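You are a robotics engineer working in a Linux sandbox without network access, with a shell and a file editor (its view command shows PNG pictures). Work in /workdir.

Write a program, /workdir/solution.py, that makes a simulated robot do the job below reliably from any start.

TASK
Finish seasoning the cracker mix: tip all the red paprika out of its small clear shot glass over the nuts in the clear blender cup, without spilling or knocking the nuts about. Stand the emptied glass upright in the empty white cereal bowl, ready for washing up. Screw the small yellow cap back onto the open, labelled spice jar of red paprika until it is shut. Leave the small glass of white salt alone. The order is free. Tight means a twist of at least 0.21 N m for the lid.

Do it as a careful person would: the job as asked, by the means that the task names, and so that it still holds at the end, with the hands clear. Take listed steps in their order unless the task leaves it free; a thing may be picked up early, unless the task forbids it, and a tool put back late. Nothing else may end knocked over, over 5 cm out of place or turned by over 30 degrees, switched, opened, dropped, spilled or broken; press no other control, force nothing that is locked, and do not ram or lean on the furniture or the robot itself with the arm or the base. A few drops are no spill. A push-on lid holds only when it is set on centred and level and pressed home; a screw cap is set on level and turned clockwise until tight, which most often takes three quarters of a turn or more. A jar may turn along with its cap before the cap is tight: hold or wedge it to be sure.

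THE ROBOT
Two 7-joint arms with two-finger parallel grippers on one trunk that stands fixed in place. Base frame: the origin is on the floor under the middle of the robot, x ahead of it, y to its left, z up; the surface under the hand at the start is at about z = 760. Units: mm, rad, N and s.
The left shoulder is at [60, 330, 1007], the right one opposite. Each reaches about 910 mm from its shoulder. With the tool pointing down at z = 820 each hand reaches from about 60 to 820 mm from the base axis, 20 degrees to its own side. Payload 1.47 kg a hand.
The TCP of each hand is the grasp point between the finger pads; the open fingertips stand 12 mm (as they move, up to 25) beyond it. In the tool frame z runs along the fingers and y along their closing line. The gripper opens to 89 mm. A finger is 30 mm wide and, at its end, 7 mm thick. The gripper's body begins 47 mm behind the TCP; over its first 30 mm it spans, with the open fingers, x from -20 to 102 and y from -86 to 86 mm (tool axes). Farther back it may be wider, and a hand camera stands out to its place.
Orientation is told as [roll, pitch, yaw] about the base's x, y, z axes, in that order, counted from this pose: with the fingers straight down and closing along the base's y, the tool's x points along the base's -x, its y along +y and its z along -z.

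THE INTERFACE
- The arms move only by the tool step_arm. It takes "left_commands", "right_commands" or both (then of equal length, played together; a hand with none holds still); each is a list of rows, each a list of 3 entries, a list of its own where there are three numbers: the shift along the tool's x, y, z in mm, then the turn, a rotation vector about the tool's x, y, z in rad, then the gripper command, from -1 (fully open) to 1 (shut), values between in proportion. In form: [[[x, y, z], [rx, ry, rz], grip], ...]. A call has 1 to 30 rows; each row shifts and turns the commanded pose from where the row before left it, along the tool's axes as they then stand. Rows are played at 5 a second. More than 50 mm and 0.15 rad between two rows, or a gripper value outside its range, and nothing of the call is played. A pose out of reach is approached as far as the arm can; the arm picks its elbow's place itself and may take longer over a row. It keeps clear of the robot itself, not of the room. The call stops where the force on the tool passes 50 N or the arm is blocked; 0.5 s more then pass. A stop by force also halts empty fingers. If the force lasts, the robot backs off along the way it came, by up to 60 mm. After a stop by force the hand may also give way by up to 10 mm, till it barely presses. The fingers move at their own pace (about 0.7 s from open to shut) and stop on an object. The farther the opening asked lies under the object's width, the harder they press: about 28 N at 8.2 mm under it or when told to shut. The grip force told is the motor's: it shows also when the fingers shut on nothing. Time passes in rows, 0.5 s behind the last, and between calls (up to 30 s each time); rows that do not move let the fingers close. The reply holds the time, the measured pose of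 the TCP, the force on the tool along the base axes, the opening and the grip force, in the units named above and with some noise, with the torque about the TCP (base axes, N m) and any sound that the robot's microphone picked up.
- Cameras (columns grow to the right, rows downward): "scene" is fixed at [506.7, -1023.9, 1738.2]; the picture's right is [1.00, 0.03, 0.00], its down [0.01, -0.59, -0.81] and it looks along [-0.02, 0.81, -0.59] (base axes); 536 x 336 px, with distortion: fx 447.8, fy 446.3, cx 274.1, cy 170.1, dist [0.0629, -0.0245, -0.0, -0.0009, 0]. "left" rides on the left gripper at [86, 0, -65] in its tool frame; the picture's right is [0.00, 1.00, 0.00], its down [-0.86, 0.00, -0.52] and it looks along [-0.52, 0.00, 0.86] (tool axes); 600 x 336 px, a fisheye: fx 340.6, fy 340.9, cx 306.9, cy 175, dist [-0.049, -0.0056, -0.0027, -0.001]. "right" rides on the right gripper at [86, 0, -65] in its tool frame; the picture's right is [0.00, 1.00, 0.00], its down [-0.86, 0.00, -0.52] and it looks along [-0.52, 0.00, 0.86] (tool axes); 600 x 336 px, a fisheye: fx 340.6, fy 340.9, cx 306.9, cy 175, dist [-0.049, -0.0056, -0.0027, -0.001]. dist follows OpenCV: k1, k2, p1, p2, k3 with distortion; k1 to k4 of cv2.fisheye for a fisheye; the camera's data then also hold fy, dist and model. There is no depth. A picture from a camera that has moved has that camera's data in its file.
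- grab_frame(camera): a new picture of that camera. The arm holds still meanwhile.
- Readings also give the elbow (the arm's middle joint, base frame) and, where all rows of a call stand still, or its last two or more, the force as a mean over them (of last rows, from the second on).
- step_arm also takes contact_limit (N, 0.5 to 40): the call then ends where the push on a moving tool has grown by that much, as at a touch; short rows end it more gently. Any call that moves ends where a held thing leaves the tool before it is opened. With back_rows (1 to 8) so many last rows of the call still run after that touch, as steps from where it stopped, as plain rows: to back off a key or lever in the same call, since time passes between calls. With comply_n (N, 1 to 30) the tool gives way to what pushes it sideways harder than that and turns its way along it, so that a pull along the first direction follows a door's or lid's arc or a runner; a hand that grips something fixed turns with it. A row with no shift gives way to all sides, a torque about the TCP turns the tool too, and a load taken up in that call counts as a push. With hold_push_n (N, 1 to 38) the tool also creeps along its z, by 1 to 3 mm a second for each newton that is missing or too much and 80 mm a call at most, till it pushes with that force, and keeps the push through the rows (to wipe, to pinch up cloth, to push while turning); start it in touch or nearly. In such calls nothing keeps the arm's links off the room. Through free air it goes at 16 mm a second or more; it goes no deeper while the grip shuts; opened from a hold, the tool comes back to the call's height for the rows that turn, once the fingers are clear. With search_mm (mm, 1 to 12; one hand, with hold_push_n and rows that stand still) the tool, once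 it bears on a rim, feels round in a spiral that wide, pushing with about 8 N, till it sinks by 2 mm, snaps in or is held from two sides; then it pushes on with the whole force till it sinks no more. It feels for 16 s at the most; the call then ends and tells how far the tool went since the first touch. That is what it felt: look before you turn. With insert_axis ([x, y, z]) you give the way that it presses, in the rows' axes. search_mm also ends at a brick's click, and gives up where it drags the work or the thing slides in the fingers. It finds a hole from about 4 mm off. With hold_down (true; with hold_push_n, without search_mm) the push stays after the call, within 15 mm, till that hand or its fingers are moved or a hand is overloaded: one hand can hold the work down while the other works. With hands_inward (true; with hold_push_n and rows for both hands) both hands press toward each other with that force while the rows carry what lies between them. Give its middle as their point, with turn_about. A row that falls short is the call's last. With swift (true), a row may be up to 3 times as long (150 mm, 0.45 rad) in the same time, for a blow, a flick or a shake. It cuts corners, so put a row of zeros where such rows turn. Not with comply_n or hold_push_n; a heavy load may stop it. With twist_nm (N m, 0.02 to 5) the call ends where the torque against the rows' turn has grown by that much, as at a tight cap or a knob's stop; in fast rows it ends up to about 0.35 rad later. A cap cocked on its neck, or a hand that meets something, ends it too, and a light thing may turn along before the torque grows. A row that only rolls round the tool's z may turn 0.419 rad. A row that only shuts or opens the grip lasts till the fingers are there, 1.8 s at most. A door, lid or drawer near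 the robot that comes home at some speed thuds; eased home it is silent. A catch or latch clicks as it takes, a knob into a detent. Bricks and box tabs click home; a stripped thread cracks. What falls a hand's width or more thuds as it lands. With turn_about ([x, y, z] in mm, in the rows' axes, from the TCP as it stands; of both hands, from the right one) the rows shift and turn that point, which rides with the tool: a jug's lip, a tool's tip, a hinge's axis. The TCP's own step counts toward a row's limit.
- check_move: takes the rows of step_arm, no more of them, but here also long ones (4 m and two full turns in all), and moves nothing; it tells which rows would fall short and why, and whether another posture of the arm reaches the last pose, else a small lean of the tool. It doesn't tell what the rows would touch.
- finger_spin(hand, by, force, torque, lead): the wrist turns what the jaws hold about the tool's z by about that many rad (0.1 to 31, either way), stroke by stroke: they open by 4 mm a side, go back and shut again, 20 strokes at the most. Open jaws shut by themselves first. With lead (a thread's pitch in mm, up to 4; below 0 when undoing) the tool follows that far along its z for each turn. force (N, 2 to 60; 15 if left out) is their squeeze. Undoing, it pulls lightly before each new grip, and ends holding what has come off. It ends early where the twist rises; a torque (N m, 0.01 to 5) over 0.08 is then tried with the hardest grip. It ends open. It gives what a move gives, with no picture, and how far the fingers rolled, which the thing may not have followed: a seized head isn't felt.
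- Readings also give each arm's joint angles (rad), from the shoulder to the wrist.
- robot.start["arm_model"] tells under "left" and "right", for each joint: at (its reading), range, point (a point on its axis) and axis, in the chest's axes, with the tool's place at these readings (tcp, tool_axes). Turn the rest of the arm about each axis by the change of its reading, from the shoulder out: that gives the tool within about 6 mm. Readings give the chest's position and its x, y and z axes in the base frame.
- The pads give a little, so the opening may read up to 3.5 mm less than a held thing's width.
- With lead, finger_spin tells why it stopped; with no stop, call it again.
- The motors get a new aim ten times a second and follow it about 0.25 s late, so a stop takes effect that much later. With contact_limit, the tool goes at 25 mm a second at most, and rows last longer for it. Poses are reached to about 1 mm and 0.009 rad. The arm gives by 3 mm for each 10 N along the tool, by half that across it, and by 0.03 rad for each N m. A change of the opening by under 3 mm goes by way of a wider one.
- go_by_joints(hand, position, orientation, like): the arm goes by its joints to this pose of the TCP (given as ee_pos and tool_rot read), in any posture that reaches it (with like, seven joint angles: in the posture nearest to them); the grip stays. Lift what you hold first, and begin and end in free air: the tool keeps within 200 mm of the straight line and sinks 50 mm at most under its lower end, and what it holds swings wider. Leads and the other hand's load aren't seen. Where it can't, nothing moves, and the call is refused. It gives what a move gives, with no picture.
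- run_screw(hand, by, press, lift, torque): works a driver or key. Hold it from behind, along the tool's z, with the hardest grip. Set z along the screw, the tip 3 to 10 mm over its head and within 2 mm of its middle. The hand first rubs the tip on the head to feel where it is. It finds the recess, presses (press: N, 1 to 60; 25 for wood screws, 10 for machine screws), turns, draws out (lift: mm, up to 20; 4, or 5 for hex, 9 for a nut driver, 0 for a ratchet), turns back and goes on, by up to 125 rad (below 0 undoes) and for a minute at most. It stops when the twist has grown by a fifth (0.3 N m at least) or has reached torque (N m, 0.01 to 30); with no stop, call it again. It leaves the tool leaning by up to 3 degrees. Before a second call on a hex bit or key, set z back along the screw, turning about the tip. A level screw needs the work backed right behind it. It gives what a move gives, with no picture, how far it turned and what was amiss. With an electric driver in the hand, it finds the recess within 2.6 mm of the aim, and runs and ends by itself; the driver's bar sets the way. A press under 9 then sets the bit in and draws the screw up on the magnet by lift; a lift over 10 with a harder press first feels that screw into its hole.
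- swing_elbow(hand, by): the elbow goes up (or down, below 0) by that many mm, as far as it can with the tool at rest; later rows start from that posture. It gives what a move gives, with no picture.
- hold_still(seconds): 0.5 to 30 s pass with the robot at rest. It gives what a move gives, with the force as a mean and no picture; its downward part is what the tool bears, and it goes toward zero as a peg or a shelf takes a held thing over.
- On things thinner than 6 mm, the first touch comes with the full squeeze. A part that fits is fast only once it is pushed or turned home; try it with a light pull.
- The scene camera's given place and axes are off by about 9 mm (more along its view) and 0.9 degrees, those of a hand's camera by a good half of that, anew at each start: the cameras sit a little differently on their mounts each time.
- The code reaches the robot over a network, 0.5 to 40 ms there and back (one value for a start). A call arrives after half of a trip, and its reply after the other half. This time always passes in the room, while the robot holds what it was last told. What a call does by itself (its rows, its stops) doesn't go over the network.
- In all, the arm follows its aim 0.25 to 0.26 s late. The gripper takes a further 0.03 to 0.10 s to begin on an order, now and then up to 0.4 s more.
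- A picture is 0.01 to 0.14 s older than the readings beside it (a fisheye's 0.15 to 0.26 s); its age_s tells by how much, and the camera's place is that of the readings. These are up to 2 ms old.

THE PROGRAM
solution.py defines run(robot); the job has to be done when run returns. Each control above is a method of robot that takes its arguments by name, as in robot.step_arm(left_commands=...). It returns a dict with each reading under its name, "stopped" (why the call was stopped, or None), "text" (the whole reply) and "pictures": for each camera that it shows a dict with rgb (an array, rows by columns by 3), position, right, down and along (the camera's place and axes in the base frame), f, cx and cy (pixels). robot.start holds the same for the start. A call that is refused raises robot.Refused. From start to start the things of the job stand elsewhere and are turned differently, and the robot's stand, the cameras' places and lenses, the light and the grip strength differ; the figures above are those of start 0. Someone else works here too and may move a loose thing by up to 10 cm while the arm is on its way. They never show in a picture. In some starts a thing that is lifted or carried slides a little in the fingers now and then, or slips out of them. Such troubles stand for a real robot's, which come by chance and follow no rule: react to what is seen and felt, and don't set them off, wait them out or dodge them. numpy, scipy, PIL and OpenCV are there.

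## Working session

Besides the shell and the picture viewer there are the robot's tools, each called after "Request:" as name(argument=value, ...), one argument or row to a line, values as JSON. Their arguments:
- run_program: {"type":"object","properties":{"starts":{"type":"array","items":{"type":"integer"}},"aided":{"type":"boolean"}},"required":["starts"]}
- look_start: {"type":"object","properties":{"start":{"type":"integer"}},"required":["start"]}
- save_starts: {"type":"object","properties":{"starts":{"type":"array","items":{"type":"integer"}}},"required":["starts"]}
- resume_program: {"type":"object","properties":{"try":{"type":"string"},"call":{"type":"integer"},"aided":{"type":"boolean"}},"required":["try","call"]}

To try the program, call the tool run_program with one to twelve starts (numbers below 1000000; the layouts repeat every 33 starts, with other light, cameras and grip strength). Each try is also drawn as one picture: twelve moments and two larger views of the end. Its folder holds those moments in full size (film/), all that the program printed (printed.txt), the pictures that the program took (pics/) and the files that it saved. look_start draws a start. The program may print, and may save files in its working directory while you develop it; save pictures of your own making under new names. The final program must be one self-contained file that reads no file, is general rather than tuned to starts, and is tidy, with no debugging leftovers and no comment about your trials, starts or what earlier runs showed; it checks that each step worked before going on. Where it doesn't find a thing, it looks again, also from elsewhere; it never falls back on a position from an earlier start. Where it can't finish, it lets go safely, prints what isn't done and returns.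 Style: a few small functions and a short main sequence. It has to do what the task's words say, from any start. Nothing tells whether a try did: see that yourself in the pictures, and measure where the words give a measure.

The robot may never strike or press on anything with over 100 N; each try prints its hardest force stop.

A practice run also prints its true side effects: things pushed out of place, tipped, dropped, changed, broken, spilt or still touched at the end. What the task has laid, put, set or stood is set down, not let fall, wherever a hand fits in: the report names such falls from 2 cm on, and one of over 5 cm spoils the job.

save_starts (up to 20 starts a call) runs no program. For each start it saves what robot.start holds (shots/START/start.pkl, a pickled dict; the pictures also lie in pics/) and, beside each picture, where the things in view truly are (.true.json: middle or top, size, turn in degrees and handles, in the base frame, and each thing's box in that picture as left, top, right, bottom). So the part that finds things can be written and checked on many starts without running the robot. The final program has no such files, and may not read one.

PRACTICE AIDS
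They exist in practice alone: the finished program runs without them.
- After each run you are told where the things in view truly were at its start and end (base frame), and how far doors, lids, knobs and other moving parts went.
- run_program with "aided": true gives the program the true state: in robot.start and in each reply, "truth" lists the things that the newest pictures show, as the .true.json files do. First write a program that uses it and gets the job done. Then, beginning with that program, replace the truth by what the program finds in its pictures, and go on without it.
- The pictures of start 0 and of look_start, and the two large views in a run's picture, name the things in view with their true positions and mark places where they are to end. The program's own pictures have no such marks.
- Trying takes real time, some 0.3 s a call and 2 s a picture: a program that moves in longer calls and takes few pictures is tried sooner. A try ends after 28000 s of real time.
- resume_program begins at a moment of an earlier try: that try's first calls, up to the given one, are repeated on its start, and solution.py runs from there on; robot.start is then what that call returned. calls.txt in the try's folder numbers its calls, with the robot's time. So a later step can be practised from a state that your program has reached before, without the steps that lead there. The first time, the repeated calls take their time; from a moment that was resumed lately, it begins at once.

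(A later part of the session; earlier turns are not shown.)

View /workdir/view/a.png

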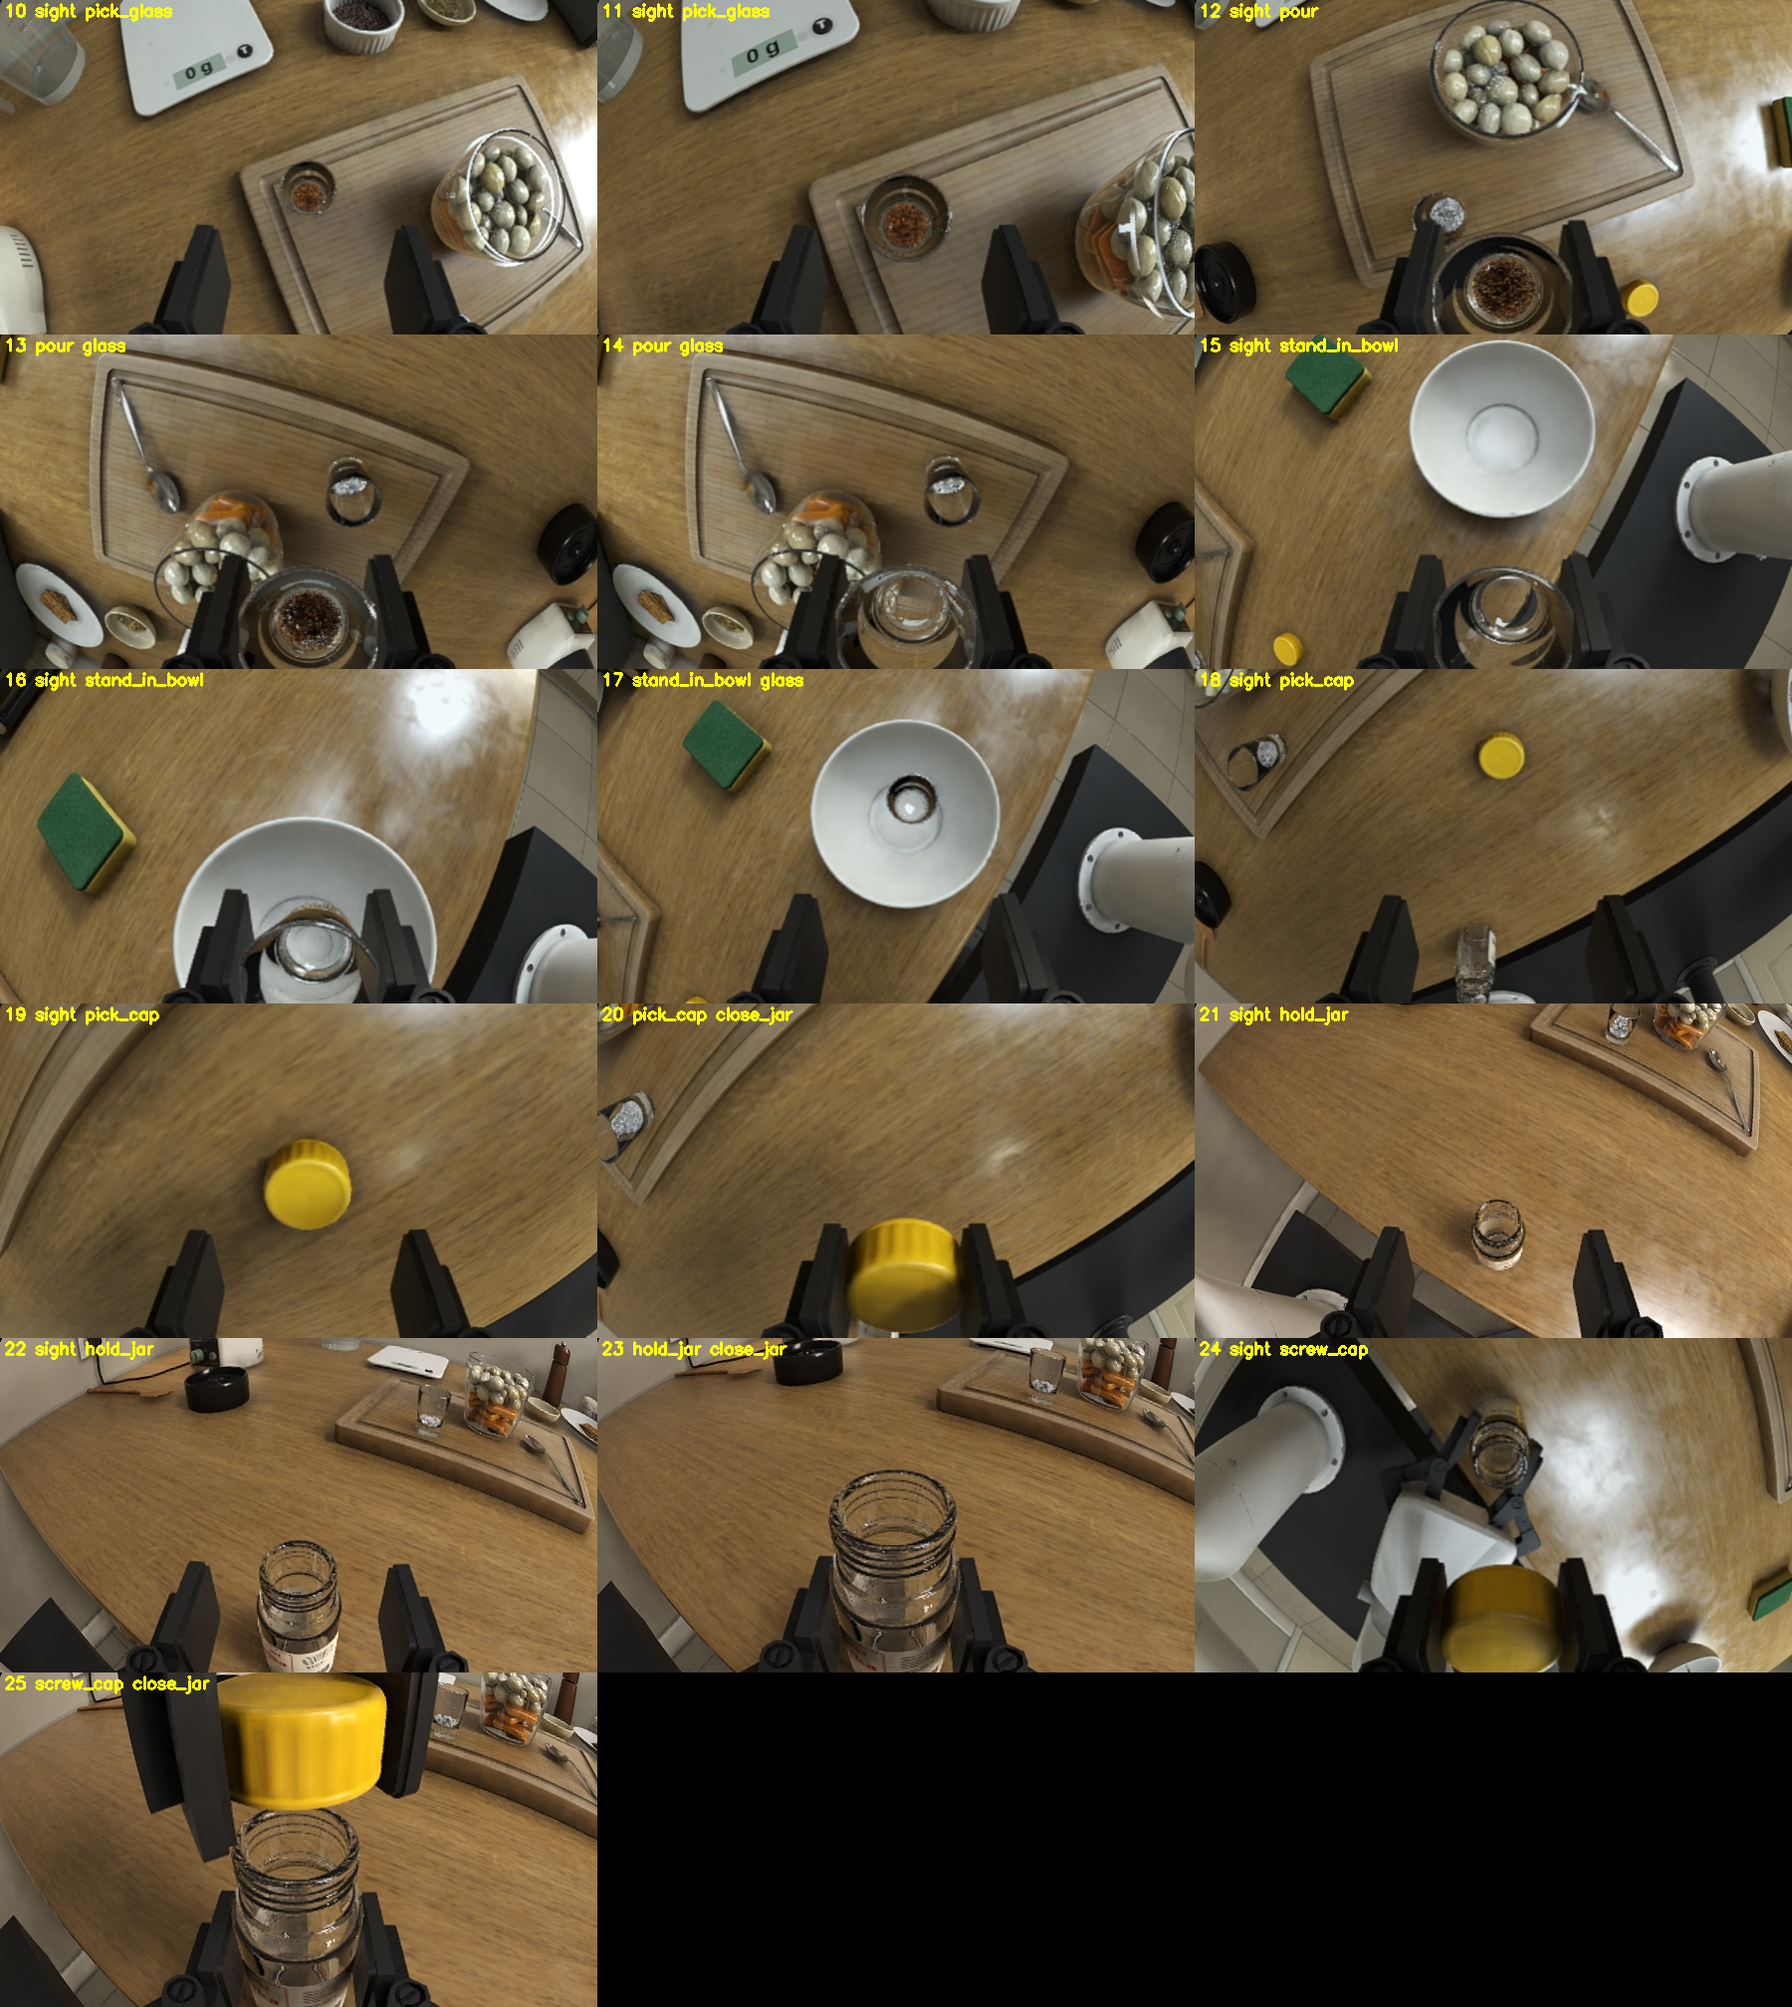

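```bash
cd /workdir && ls && ls src exp tools runs && cat src/a_head.py src/b_cam.py src/c_arm.py src/e_survey.py
```

```text
exp
pics
runs
shots
solution.py
src
start0
tools
view
exp:
e1.py
e10.py
e2.py
e3.py
e4.py
e5.py
e6.py
e7.py
e8.py
e9.py
util.py

runs:
003_start25
004_start24
005_start0
006_start0
007_start6
008_start6
009_start6
010_start24
011_start0
011_start1
012_start0
012_start25
012_start3
012_start7
013_start2
014_start11
014_start3
014_start7
014_start8

src:
a_head.py
b_cam.py
c_arm.py
dev_log.py
e_survey.py
f_glass.py
g_cap.py

tools:
base.py
cam.py
inhand.py
kin.py
lg.py
mk.sh
mont.py
plans.py
summ.py
t1.py
t2.py
t3.py
t4.py
t5.py
t6.py
t7.py
t8.py
t9.py
"""Tip the paprika over the nuts, stand its glass in the bowl and screw the cap onto the spice jar."""
import functools
import itertools

import cv2
import numpy as np
from scipy.optimize import least_squares
from scipy.spatial.transform import Rotation

# Lengths are in mm. The place of a thing is the middle of its top, in the base frame.
COUNTER = 760.0
BOARD = COUNTER + 28
CLEAR_Z = 990.0  # a hand at this height passes over everything in the work area
RADIUS = {"cup": 53, "paprika": 20.5, "salt": 20.5, "jar": 21.5, "cap": 19.5, "bowl": 75}
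HEIGHT = {"cup": 100, "paprika": 56, "salt": 56, "jar": 100, "cap": 18, "bowl": 68}
BOWL_DEPTH = 60
MAST = np.array([-115.0, 0.0, 0.0])  # the pole on the robot's trunk
UP = np.array([0.0, 0.0, 1.0])
FINGERS_DOWN = np.diag([-1.0, 1.0, -1.0])


class Trouble(Exception):
    """A step did not work."""


# ---------------------------------------------------------------- geometry

def heading(azimuth):
    return np.array([np.cos(azimuth), np.sin(azimuth), 0.0])


def wrap(angle):
    return (angle + np.pi) % (2 * np.pi) - np.pi


def level(pos, z):
    return np.r_[pos[:2], z]


def apart(a, b):
    return np.hypot(*(a - b)[:2])


def tool(azimuth, lean=0.0):
    """Tool axes with the camera on the side of azimuth and the fingers leaning out that way (below 0: away from it)."""
    return Rotation.from_euler("ZY", [azimuth, -lean]).as_matrix() @ np.diag([1.0, -1.0, -1.0])


@functools.cache
def hand_points(opening):
    """Points on the fingers, links, body and camera of a hand, in tool axes."""
    half = opening / 2
    boxes = [(-23, 23, -50, 50, -55, -47), (-29, 29, -53, 53, -80, -60), (-35, 35, -53, 53, -120, -85),
             (-38, 38, -48, 48, -150, -120), (-42, 42, -50, 50, -260, -150), (-59, -35, -19, 19, -121, -77),
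             (77, 111, -14, 14, -95, -61), (37, 85, -6, 6, -120, -88)]
    for s in (1, -1):
        boxes += [(-16, 16, s * half, s * (half + 7), 10, 22), (-16, 16, s * half, s * (half + 14), -28, 10)]
        boxes += [(-8, 8, s * (half + y), s * (half + y), z - 8, z) for y, z in ((24, -29), (36, -38), (48, -47))]
    grids = [[np.linspace(a, b, 2 + int(abs(b - a) / 12)) for a, b in np.reshape(box, (3, 2))] for box in boxes]
    return np.array([point for grid in grids for point in itertools.product(*grid)])


def clearance(points, things, ignore):
    """The least distance of the points from the things, each taken as an upright cylinder."""
    least = np.inf
    for name in things.keys() - set(ignore):
        offset = points - things[name]
        beside, above = np.hypot(offset[:, 0], offset[:, 1]) - RADIUS[name], offset[:, 2]
        gap = np.where((beside > 0) & (above > 0), np.hypot(beside, above), np.maximum(beside, above))
        least = min(least, gap.min())
    return least


def forward(model, angles):
    """TCP, tool axes, joint places and joint axes in the chest's frame, for a stack of postures."""
    rot, shift = np.tile(np.eye(3), (len(angles), 1, 1)), np.zeros((len(angles), 3))
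    places, axes = [], []
    for point, axis, turn in zip(model["point"], np.array(model["axis"]), (angles - model["at"]).T):
        places.append(rot @ point + shift)
        axes.append(rot @ axis)
        rot = rot @ Rotation.from_rotvec(turn[:, None] * axis).as_matrix()
        shift = places[-1] - rot @ point
    return rot @ model["tcp"] + shift, rot @ np.transpose(model["tool_axes"]), np.stack(places, 1), np.stack(axes, 1)


def easy_posture(model, pos, rot):
    """The least strained posture for a pose in the chest's frame: its strain, joint angles and joint places."""
    low, high = np.transpose(model["range"])
    angles = np.random.default_rng(0).uniform([-1.5, -0.5, -1, 0.5, -2.5, 0, -2.5], [1.5, 1, 1, 2.5, 2.5, 2, 2.5], (200, 7))
    for _ in range(40):
        tcp, axes, places, hinges = forward(model, angles)
        error = np.c_[pos - tcp, 200 * Rotation.from_matrix(rot @ axes.transpose(0, 2, 1)).as_rotvec()]
        slope = np.concatenate([np.cross(hinges, tcp[:, None] - places), 200 * hinges], 2)
        step = (slope @ np.linalg.solve(slope.transpose(0, 2, 1) @ slope + 100 * np.eye(6), error[..., None]))[..., 0]
        step /= np.maximum(1, np.abs(step).max(1, keepdims=True) / 0.3)
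        angles = np.clip(angles + step, low + 0.05, high - 0.05)
    near_limits = np.maximum(0, 0.5 - np.minimum(angles - low, high - angles)).sum(1)
    low_wrist = np.maximum(0, -140 - places[:, 4, 2])
    strain = 4 * near_limits + low_wrist / 20 + angles[:, 2] ** 2 + 0.1 * np.abs(angles[:, 4]) - places[:, 3, 2] / 300
    strain[np.linalg.norm(error, axis=1) > 1] = np.inf
    best = strain.argmin()
    return strain[best], angles[best], places[best]


# ---------------------------------------------------------------- cameras

def remount(picture, mount):
    """The picture with its camera shifted (mm) and turned (mrad) on the mount."""
    axes = np.stack([picture["right"], picture["down"], picture["along"]], 1)
    right, down, along = (axes @ Rotation.from_rotvec(mount[3:] / 1000).as_matrix()).T
    return dict(picture, position=picture["position"] + axes @ mount[:3], right=right, down=down, along=along)


def bend(picture, angle):
    return np.polyval([*picture["dist"][::-1], 1], angle ** 2)


def project(picture, points):
    offset = points - picture["position"]
    x, y, z = offset @ picture["right"], offset @ picture["down"], offset @ picture["along"]
    radius = np.hypot(x, y) + 1e-9
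    angle = np.arctan2(radius, z)
    scale = angle * bend(picture, np.minimum(angle, 1.2)) / radius
    return np.stack([picture["cx"] + picture["f"] * x * scale, picture["cy"] + picture["fy"] * y * scale], -1)


def rays(picture, pixels):
    x, y = (pixels[:, 0] - picture["cx"]) / picture["f"], (pixels[:, 1] - picture["cy"]) / picture["fy"]
    angle = radius = np.hypot(x, y) + 1e-9
    for _ in range(6):
        angle = radius / bend(picture, angle)
    local = np.c_[x * np.sin(angle) / radius, y * np.sin(angle) / radius, np.cos(angle)]
    return local @ np.stack([picture["right"], picture["down"], picture["along"]])


# ---------------------------------------------------------------- the arms

class Arm:
    """One arm with its gripper and camera. Both arms share the newest readings."""

    def __init__(self, robot, name, readings):
        self.robot, self.name, self.readings = robot, name, readings
        self.side = 1 if name == "left" else -1
        self.model = robot.start["arm_model"][name]
        self.chest = np.array(robot.start["chest position"])
        self.shoulder = self.chest + self.model["point"][0]
        self.command = -1.0
        self.mount = np.zeros(6)

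    def read(self, key):
        return np.array(self.readings[f"{self.name}_{key}"], float)

    @property
    def pos(self):
        return self.read("ee_pos")

    @property
    def rot(self):
        return Rotation.from_euler("xyz", self.read("tool_rot")).as_matrix() @ FINGERS_DOWN

    def bearing(self, pos):
        return np.arctan2(*(pos - self.shoulder)[1::-1])

    def wrist(self, pos, rot):
        """Where the wrist joint is when the arm stretches out to a pose."""
        behind = pos - 247 * rot[:, 2]
        across = rot[:, :2] @ rot[:, :2].T @ (behind - self.shoulder)
        return behind - 76 * across / np.linalg.norm(across)

    def slack(self, pos, rot):
        """How much farther the arm could stretch at a pose."""
        return 649 - np.linalg.norm(self.wrist(pos, rot) - self.shoulder)

    def room(self, poses, opening, things, floor, ignore=()):
        """The least distance of hand and wrist from the things at these poses; none if the hand dips under floor."""
        hand = np.concatenate([pos + hand_points(opening) @ rot.T for pos, rot in poses])
        if hand[:, 2].min() < floor:
            return -np.inf
        wrists = np.array([self.wrist(*pose) for pose in poses])
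        return min(clearance(hand, things, ignore), clearance(wrists, things, ignore) - 55)

    def call(self, control, **arguments):
        try:
            self.readings.update(getattr(self.robot, control)(**arguments))
        except self.robot.Refused as refusal:
            raise Trouble(f"{control} was refused: {refusal}") from None
        return self.readings["stopped"]

    def rows(self, poses, step, turn):
        pos, rot, rows = self.pos, self.rot, []
        for goal, axes in poses:
            spin = Rotation.from_matrix(rot.T @ axes).as_rotvec()
            count = int(max(np.linalg.norm(goal - pos) / step, np.linalg.norm(spin) / turn)) + 1
            for _ in range(count):
                rows.append([(rot.T @ (goal - pos) / count).tolist(), (spin / count).tolist(), self.command])
                rot = rot @ Rotation.from_rotvec(spin / count).as_matrix()
            pos = goal
        return rows

    def play(self, rows, **options):
        """Play rows; tell why they were stopped, if they were."""
        for first in range(0, len(rows), 30):
            if self.call("step_arm", **{f"{self.name}_commands": rows[first:first + 30]}, **options):
                break
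        return self.readings["stopped"]

    def can_follow(self, poses):
        rows = self.rows(poses, 400, 1.0)
        return "every row is in reach" in self.robot.check_move(**{f"{self.name}_commands": rows})["text"]

    def move(self, *poses, step=35, turn=0.14, within=6, **options):
        """Go through the poses in straight lines and make sure of arriving."""
        goal, axes = poses[-1]
        for way in (poses, poses[-1:], poses[-1:]):
            if self.play(self.rows(way, step, turn), **options):
                raise Trouble(f"the {self.name} arm was stopped: {self.readings['stopped']}")
            miss = max(np.linalg.norm(goal - self.pos), 100 * Rotation.from_matrix(self.rot.T @ axes).magnitude())
            if miss < within or miss > 20:
                break
        if miss > within + 2.5:
            raise Trouble(f"the {self.name} arm fell {miss:.0f} mm short")

    def near_body(self, pos):
        """The point at travelling height on the way from the shoulder to pos where the arm can swing freely."""
        out = self.shoulder + min(apart(pos, self.shoulder), 600) * heading(self.bearing(pos))
        return level(out, max(pos[2], CLEAR_Z))

    def travel(self, pos, rot, like=None):
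        """Rise, and swing by the joints to a pose at travelling height."""
        if np.linalg.norm(self.near_body(self.pos) - self.pos) > 25:
            self.move((level(self.pos, max(self.pos[2], CLEAR_Z)), self.rot), (self.near_body(self.pos), self.rot), within=15)
        like = easy_posture(self.model, pos - self.chest, rot)[1] if like is None else like
        if self.call("go_by_joints", hand=self.name, position=pos.tolist(), like=like.tolist(),
                     orientation=Rotation.from_matrix(rot @ FINGERS_DOWN).as_euler("xyz").tolist()):
            raise Trouble(f"the {self.name} arm was stopped: {self.readings['stopped']}")

    def approach(self, pos, azimuth, lean=0.0):
        """Come to a pose from above, by way of an untwisted posture with the fingers down."""
        self.travel(self.near_body(pos), tool(azimuth))
        self.move((level(pos, max(pos[2], CLEAR_Z - 30)), tool(azimuth, lean)), (pos, tool(azimuth, lean)))

    def park(self):
        home = np.array([320.0, 540 * self.side, 1080])
        if np.linalg.norm(home - self.pos) > 20:
            self.travel(home, tool(self.bearing(home)))

    def open(self, width):
        self.command = 1 - 2 * width / 89
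        self.play([[[0, 0, 0], [0, 0, 0], self.command]])

    def holds(self, name):
        return self.command == 1 and abs(self.read("grip_width") - (2 * RADIUS[name] - 1)) < 4

    def grip(self, name):
        self.open(0)
        if not self.holds(name):
            raise Trouble(f"the fingers missed the {name}")

    def lift(self, name, z):
        self.move((level(self.pos, z), self.rot), step=15)
        if not self.holds(name):
            raise Trouble(f"the {name} slipped out of the fingers")

    def set_down(self, pos, width):
        """Lower what the hand holds toward pos until it stands, and let go."""
        rot = self.rot
        self.move((pos + 22 * UP, rot), step=20, within=1)
        if not self.play(self.rows([(pos - 8 * UP, rot)], 1.5, 0.1), contact_limit=3):
            raise Trouble("there was nothing to set it on")
        print("set down", (self.pos - pos).round(1))
        self.open(width)

    def look(self):
        self.call("hold_still", seconds=0.5)
        return remount(self.robot.grab_frame(camera=self.name)["pictures"][self.name], self.mount)


def survey(arm):
    """Pictures of the whole work area from several sides."""
    pictures = []
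    for x, y, z, azimuth, lean in ((480, 115, 1080, -np.pi, 0), (420, -20, 1100, -np.pi / 2, 0), (330, 120, 1100, -0.7, 0.55),
                                   (720, 65, 1040, -0.2, 0.7), (610, 195, 1040, np.pi / 2, 0)):
        arm.travel(np.array([x, 55.0 + arm.side * y, z]), tool(arm.side * azimuth, lean))
        pictures.append(arm.look())
    arm.park()
    return pictures
```

```bash
cd /workdir && cat src/f_glass.py src/g_cap.py src/dev_log.py exp/e9.py tools/mk.sh tools/lg.py
```

```text
# ---------------------------------------------------------------- the paprika glass

def plan_glass_grip(arms, things):
    """The hand, heading and lean that reach the glass's rim with the most room, and the TCP's offset from the rim."""
    options = []
    grips = ((45, -6, 2), (50, -2, 5), (55, 2, 7), (60, 4, 7))  # lean in degrees, TCP over the rim, TCP short of the axis
    for arm, (lean, over, short), azimuth in itertools.product(arms, grips, np.radians(np.arange(-90, 91, 3))):
        rot, offset = tool(azimuth, np.radians(lean)), over * UP - short * heading(azimuth)
        pos = things["paprika"] + offset
        slack = arm.slack(pos, rot)
        if slack > -1:
            room = arm.room([(pos, rot), (pos + hover(rot), rot)], 57, things, BOARD + 1, ignore=["paprika"])
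            score = min(slack + 5, room, 22) - 0.3 * (lean - 45) - 3 * abs(azimuth - arm.bearing(pos))
            options += [(score, arm, azimuth, np.radians(lean), offset)] if room > 1 else []
    if not options:
        raise Trouble("no hand can get at the paprika glass")
    return max(options, key=lambda option: option[0])[1:]


def hover(rot):
    """From a leaning grip to where the camera looks into the glass."""
    return 25 * UP - 45 * rot[:, 2]


def pick_glass(arms, things):
    """Grip the glass by its rim and lift it. Tells the arm, its lean and the rim's middle in tool axes."""
    arm, azimuth, lean, offset = plan_glass_grip(arms, things)
    rot = tool(azimuth, lean)
    arm.open(57)
    arm.approach(things["paprika"] + offset + hover(rot) + 90 * UP - 30 * heading(azimuth), azimuth, lean)
    sight(arm, "paprika", things)
    arm.move((things["paprika"] + offset + hover(rot), rot), step=25, within=1.5)
    sight(arm, "paprika", things)
    arm.move((things["paprika"] + offset, rot), step=10, within=1, contact_limit=8)
    arm.grip("paprika")
    rim = arm.rot.T @ (things["paprika"] - arm.pos)
    arm.lift("paprika", CLEAR_Z - 20)
    return arm, lean, rim


def plan_pour(arm, lean, rim, things):
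    """The ways to the cup and over it; the hand spins so that the glass tips toward the wrist, between the fingers."""
    cup, bearing = things["cup"], arm.bearing(things["cup"])
    lip = rim + 19 * np.array([np.cos(lean), 0, np.sin(lean)])
    stage = arm.near_body(cup - 110 * heading(bearing))
    for azimuth in bearing + arm.side * np.radians([35, -35, 50, -50, 20, -20, 70, -70]):
        tipping = []
        for angle, over in ((75, 60), (85, 25), (95, 13), (105, 12), (120, 12), (135, 14)):
            rot = tool(azimuth + np.pi, lean - np.radians(angle))
            tipping.append((cup + over * UP + 10 * heading(azimuth) - rot @ lip, rot))
        coming = [(stage, tool(bearing)), (stage, tool(azimuth + np.pi))] + tipping[:2]
        if arm.room(tipping, 40, things, BOARD + 18, ignore=["paprika"]) > 4 and arm.can_follow(coming + tipping[2:]):
            print("pour az", np.degrees(azimuth - bearing).round())
            return coming, tipping[2:]
    raise Trouble("the glass cannot be tipped over the cup")


def pour(arm, lean, rim, things):
    cup, bearing = things["cup"], arm.bearing(things["cup"])
    arm.move((level(cup - 110 * heading(bearing), CLEAR_Z), tool(bearing, np.radians(33))), step=25, turn=0.1)
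    sight(arm, "cup", things)
    coming, tipping = plan_pour(arm, lean, rim, things)
    arm.move(*coming[:2], step=25)
    arm.look()
    arm.move(*coming[2:], step=20, turn=0.06, within=2)
    arm.move(*tipping, step=6, turn=0.025)
    arm.call("hold_still", seconds=1.5)
    arm.move(*tipping[-2::-1], *coming[:0:-1], step=25, turn=0.1)
    arm.look()
    arm.move(coming[0], step=25)


def stand_in_bowl(arm, lean, rim, things):
    options = []
    for azimuth in np.radians(np.arange(-120, 121, 15)):
        rot = tool(azimuth, min(lean, np.radians(56)))
        offset = (HEIGHT["paprika"] - BOWL_DEPTH) * UP - rot @ rim
        pos = things["bowl"] + offset
        view = level(pos - 110 * heading(azimuth), CLEAR_Z), tool(azimuth, np.radians(33))
        folded = min(apart(arm.wrist(*pose), arm.shoulder) for pose in (view, (pos, rot))) - 200
        room = min(arm.room([(pos, rot)], 57, things, BOARD, ignore=["bowl", "paprika"]), arm.slack(pos, rot), folded, 40)
        options.append((room - 5 * abs(azimuth - arm.bearing(pos)), offset, view, rot))
    for _, offset, view, rot in sorted(options, key=lambda option: -option[0])[:6]:
        if arm.can_follow([view, (things["bowl"] + offset + 90 * UP, rot), (things["bowl"] + offset, rot)]):
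            break
    else:
        raise Trouble("the hand cannot get into the bowl")
    arm.move(view)
    sight(arm, "bowl", things)
    arm.move((things["bowl"] + offset + 90 * UP, rot), step=25)
    sight(arm, "bowl", things)
    arm.set_down(things["bowl"] + offset, 57)
    things["paprika"] = things["bowl"] + (HEIGHT["paprika"] - BOWL_DEPTH) * UP
    arm.move((arm.pos + 60 * UP, rot), (view[0] + 60 * rot[:, 2] * [1, 1, 0], view[1]), step=20)
    arm.look()
    arm.park()


# ---------------------------------------------------------------- the cap and the jar

def holding_poses(jar, azimuth):
    """The holding hand over, before and round the jar, nearly level and low enough to leave room for the other."""
    return [(jar + over * UP - short * heading(azimuth), tool(azimuth, np.radians(lean)))
            for over, short, lean in ((110, 60, 55), (10, 37, 80), (-46, 12, 80))]


def stroke(capper, jar, azimuth):
    """First and last heading of a clockwise stroke that keeps clear of the holding hand and of the wrist's limit."""
    limit = wrap(capper.bearing(jar) + np.pi - azimuth)
    if limit > 0:
        return azimuth + min(0.5, limit - 0.3), azimuth - 0.5
    return azimuth + 0.5, azimuth + max(-0.5, limit + 0.3)


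def plan_jar_hold(arms, things):
    """The ways to hold the jar, best first: the holding arm, the capping arm, and the holder's heading and posture."""
    jar, options = things["jar"], []
    for (holder, capper), slant in itertools.product((arms, arms[::-1]), np.radians(np.arange(0, 111, 10))):
        azimuth = -holder.side * slant
        pos, rot = holding_poses(jar, azimuth)[2]
        first, last = stroke(capper, jar, azimuth)
        if capper.slack(level(jar, CLEAR_Z), tool(0)) < 10 or first - last < 0.4:
            continue
        strain, angles, places = easy_posture(holder.model, pos - holder.chest, rot)
        forearm = holder.chest + np.linspace(places[3], places[4], 6)
        room = min(clearance(pos + hand_points(65) @ rot.T, things, ["jar", "cap"]), clearance(forearm, things, []) - 55,
                   *(min(apart(point, MAST) - 110, apart(point, capper.shoulder) - 160) for point in forearm))
        if room > 8 and np.isfinite(strain):
            options.append((strain + max(0, 1 - room / 40) - (first - last), holder, capper, azimuth, angles))
    return [option[1:] for option in sorted(options, key=lambda option: option[0])]


def pick_cap(arm, things):
    bearing, over = arm.bearing(things["cap"]), 8 * UP

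    def room(azimuth):
        pose = things["cap"] + over, tool(azimuth)
        return min(arm.room([pose], 62, things, COUNTER, ignore=["cap"]), 30) - 3 * abs(azimuth - bearing)

    azimuth = max(bearing + np.radians(np.arange(-120, 121, 10)), key=room)
    arm.open(62)
    arm.travel(level(things["cap"], CLEAR_Z), tool(azimuth))
    sight(arm, "cap", things)
    arm.move((things["cap"] + 60 * UP, tool(azimuth)), within=1.5)
    sight(arm, "cap", things)
    arm.move((things["cap"] + over, tool(azimuth)), step=15, within=1, contact_limit=8)
    arm.grip("cap")
    arm.lift("cap", 930)
    arm.look()


def hold_jar(arm, holds, things):
    """Close the hand round the jar in the first of the holds that the arm gets to; tell its heading."""
    arm.open(65)
    for azimuth, posture in holds:
        poses = holding_poses(things["jar"], azimuth)
        try:
            arm.travel(*poses[0], like=posture)
        except Trouble:
            print("  refused", np.degrees(azimuth).round())
            continue
        if arm.can_follow(poses[1:]):
            break
        print("  cannot follow", np.degrees(azimuth).round())
    else:
        raise Trouble("the holding hand cannot get at the jar")
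    print("holder", arm.name, np.degrees(azimuth).round(), posture.round(1))
    sight(arm, "jar", things)
    arm.move(holding_poses(things["jar"], azimuth)[1], step=25, within=1.5)
    sight(arm, "jar", things)
    arm.move(holding_poses(things["jar"], azimuth)[2], step=15, within=1, contact_limit=8)
    arm.grip("jar")
    print("  at jar", arm.read("joint angles"), (forward(arm.model, arm.read("joint angles")[None])[2][0, 4] + arm.chest).round())
    arm.look()
    return azimuth


def twist(capper, holder):
    """The clockwise torque on the cap, as the mean of what the two hands feel."""
    capper.call("hold_still", seconds=0.5)
    return (holder.read("torque")[2] - capper.read("torque")[2]) / 2


def screw_cap(capper, holder, azimuth, things):
    first, last = stroke(capper, things["jar"], azimuth)
    rot = tool(first)
    capper.move((level(things["jar"], CLEAR_Z), rot), step=25, within=1.5)
    sight(capper, "jar", things)
    capper.move((things["jar"] + 38 * UP, rot), step=20, within=0.7)
    holder.look()
    if not capper.play(capper.rows([(things["jar"] + 5 * UP, rot)], 1.5, 0.1), contact_limit=4):
        raise Trouble("the cap did not meet the jar")
    print("touch", capper.pos - things["jar"])
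    count = int((first - last) / 0.1) + 1
    for number in range(int(14 / (first - last))):
        stopped = capper.play([[[0, 0, 0], [0, 0, (first - last) / count], 1]] * count, hold_push_n=5, twist_nm=0.18)
        turned = number * (first - last) + Rotation.from_matrix(rot.T @ capper.rot).magnitude()
        capper.open(50)
        capper.move((things["jar"] + 12 * UP, rot), within=1.5)
        capper.grip("cap")
        if stopped:
            break
    rest, felt = twist(capper, holder), []
    while len(felt) < 20 and max(felt, default=0) < 0.3:
        capper.play([[[0, 0, 0], [0, 0, 0.04], 1]])
        felt.append(twist(capper, holder) - rest)
    print("turned", np.degrees(turned).round(), round(rest, 2), np.round(felt, 2), capper.read("torque"), holder.read("torque"), TRUTH["cap"]["centre"], TRUTH["cap"]["tilt"])
    capper.open(60)
    capper.move((level(things["jar"], CLEAR_Z), capper.rot), step=20)
    holder.look()
    capper.park()
    holder.open(65)
    holder.move(*holding_poses(things["jar"], azimuth)[1::-1], step=20)
    holder.look()
    holder.park()


def close_jar(arms, things):
    options = plan_jar_hold(arms, things)
    if not options:
        raise Trouble("the hands cannot get at the jar together")
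    holder, capper = options[0][:2]
    pick_cap(capper, things)
    waiting = np.array([470, np.clip(things["jar"][1] + 250 * capper.side, -300, 520), CLEAR_Z])
    capper.move((waiting, tool(capper.bearing(waiting))), step=25)
    azimuth = hold_jar(holder, [option[2:] for option in options if option[0] is holder], things)
    screw_cap(capper, holder, azimuth, things)



# ---- development wrapper
import pickle, sys, time
LOG=[]; TRUTH={}
NAMES={'paprika glass':'paprika','blender cup':'cup','spice jar':'jar','lid':'cap','cereal bowl':'bowl','salt glass':'salt'}
def note_truth(r):
    for t in r.get('truth',[]):
        if t['name'] in NAMES and 'centre' in t: TRUTH[NAMES[t['name']]]=dict(t,time=r.get('time_s'))
        if t['name']=='bowl': TRUTH['bowl']=dict(t,centre=[t['top'][0],t['top'][1],794],tilt=0,time=r.get('time_s'))
_call=Arm.call
def call(self,control,**k):
    r=_call(self,control,**k); note_truth(self.readings); return r
Arm.call=call
def look(self):
    self.call("hold_still",seconds=0.5)
    r=self.robot.grab_frame(camera=self.name); note_truth(dict(r,time_s=self.readings['time_s']))
    p=r['pictures'][self.name]; f=sys._getframe(1); tag=[]
    while f and len(tag)<4: tag.append(f.f_code.co_name); f=f.f_back
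    LOG.append(dict(tag=tag,hand=self.name,pic=p,mount=self.mount.copy(),pos=self.pos,rot=self.rot,width=float(self.read('grip_width')),truth={k:dict(v) for k,v in TRUTH.items()},time=self.readings['time_s']))
    return remount(p,self.mount)
Arm.look=look
def save_log():
    for e in LOG:
        e['pic']=dict(e['pic'],rgb=cv2.imencode('.png',e['pic']['rgb'])[1])
    pickle.dump(LOG,open('log.pkl','wb'))
def true_top(n):
    c=np.array(TRUTH[n]['centre'],float); return c+HEIGHT[n]/2*UP
def sight(arm,name,things):
    arm.look(); new=true_top(name); d=apart(new,things[name]); things[name]=new
    if d>8: raise Trouble(f'MOVED {name} by {d:.0f}')
def run(robot):
    import traceback
    note_truth(robot.start)
    rd=dict(robot.start); arms=[Arm(robot,n,rd) for n in('left','right')]
    last={}
    _n=globals()['note_truth']
    def watch(r):
        _n(r)
        for k,v in TRUTH.items():
            held=any(a.command==1 and np.linalg.norm(a.pos-v['centre'])<70 for a in arms)
            if k in last and not held and not last[k][1] and np.linalg.norm(np.array(v['centre'])-last[k][0])>4:
                print('!! jump',k,last[k][0],v['centre'],'t',last[k][2],v['time'],[a.pos.round() for a in arms])
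            last[k]=(np.array(v['centre']),held,v['time'])
    globals()['note_truth']=watch
    def glass(arms,things):
        arm,lean,rim=pick_glass(arms,things); axis=np.array([np.sin(lean),0,-np.cos(lean)]); print('glass',arm.name,np.degrees(lean).round(),rim.round(1),arm.read('grip_width'),arm.read('finger_force'),arm.read('joint angles'))
        pour(arm,lean,rim,things); print('in hand',(arm.rot.T@(np.array(TRUTH['paprika']['centre'])-arm.pos)+28*axis-rim).round(1))
        stand_in_bowl(arm,lean,rim,things)
    try:
        arms[1].park()
        for a in arms: survey(a)
        for step in (glass,close_jar):
            for i in range(2):
                things={n:true_top(n) for n in TRUTH}
                try: step(arms,things); break
                except Trouble as t:
                    print('TROUBLE',t,rd['time_s'],[f.name+':'+str(f.lineno) for f in traceback.extract_tb(t.__traceback__)][1:],[l[:200] for l in rd['text'].split('\n') if not l.startswith(('left_','right_','chest','time_s'))])
                    print([(a.pos,a.read('joint angles')) for a in arms])
                    if 'MOVED' not in str(t) or any(a.command==1 for a in arms): return
    finally:
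        save_log()
#!/bin/bash
cd /workdir; cat src/a_head.py src/b_cam.py src/c_arm.py src/e_survey.py src/f_glass.py src/g_cap.py src/dev_log.py "$1" > solution.py
import pickle,cv2,numpy as np,sys
def load(run):
    L=pickle.load(open(f'/workdir/runs/{run}/log.pkl','rb'))
    for e in L: e['pic']['rgb']=cv2.imdecode(e['pic']['rgb'],1)
    return L
if __name__=='__main__':
    sys.path.insert(0,'/workdir/tools'); from mont import mont
    L=load(sys.argv[1]); a=int(sys.argv[2]) if len(sys.argv)>2 else 0; b=int(sys.argv[3]) if len(sys.argv)>3 else 99
    for i,e in list(enumerate(L))[a:b]: print(i,e['time'],e['hand'],e['tag'][:2],e['pos'],{k:v['centre'] for k,v in e['truth'].items() if k in('bowl','paprika','cap')})
    mont([e['pic']['rgb'][...,::-1] for e in L[a:b]],'/workdir/view/a.png',3,[f"{i} {e['tag'][0]} {e['tag'][1]}" for i,e in list(enumerate(L))[a:b]])
```

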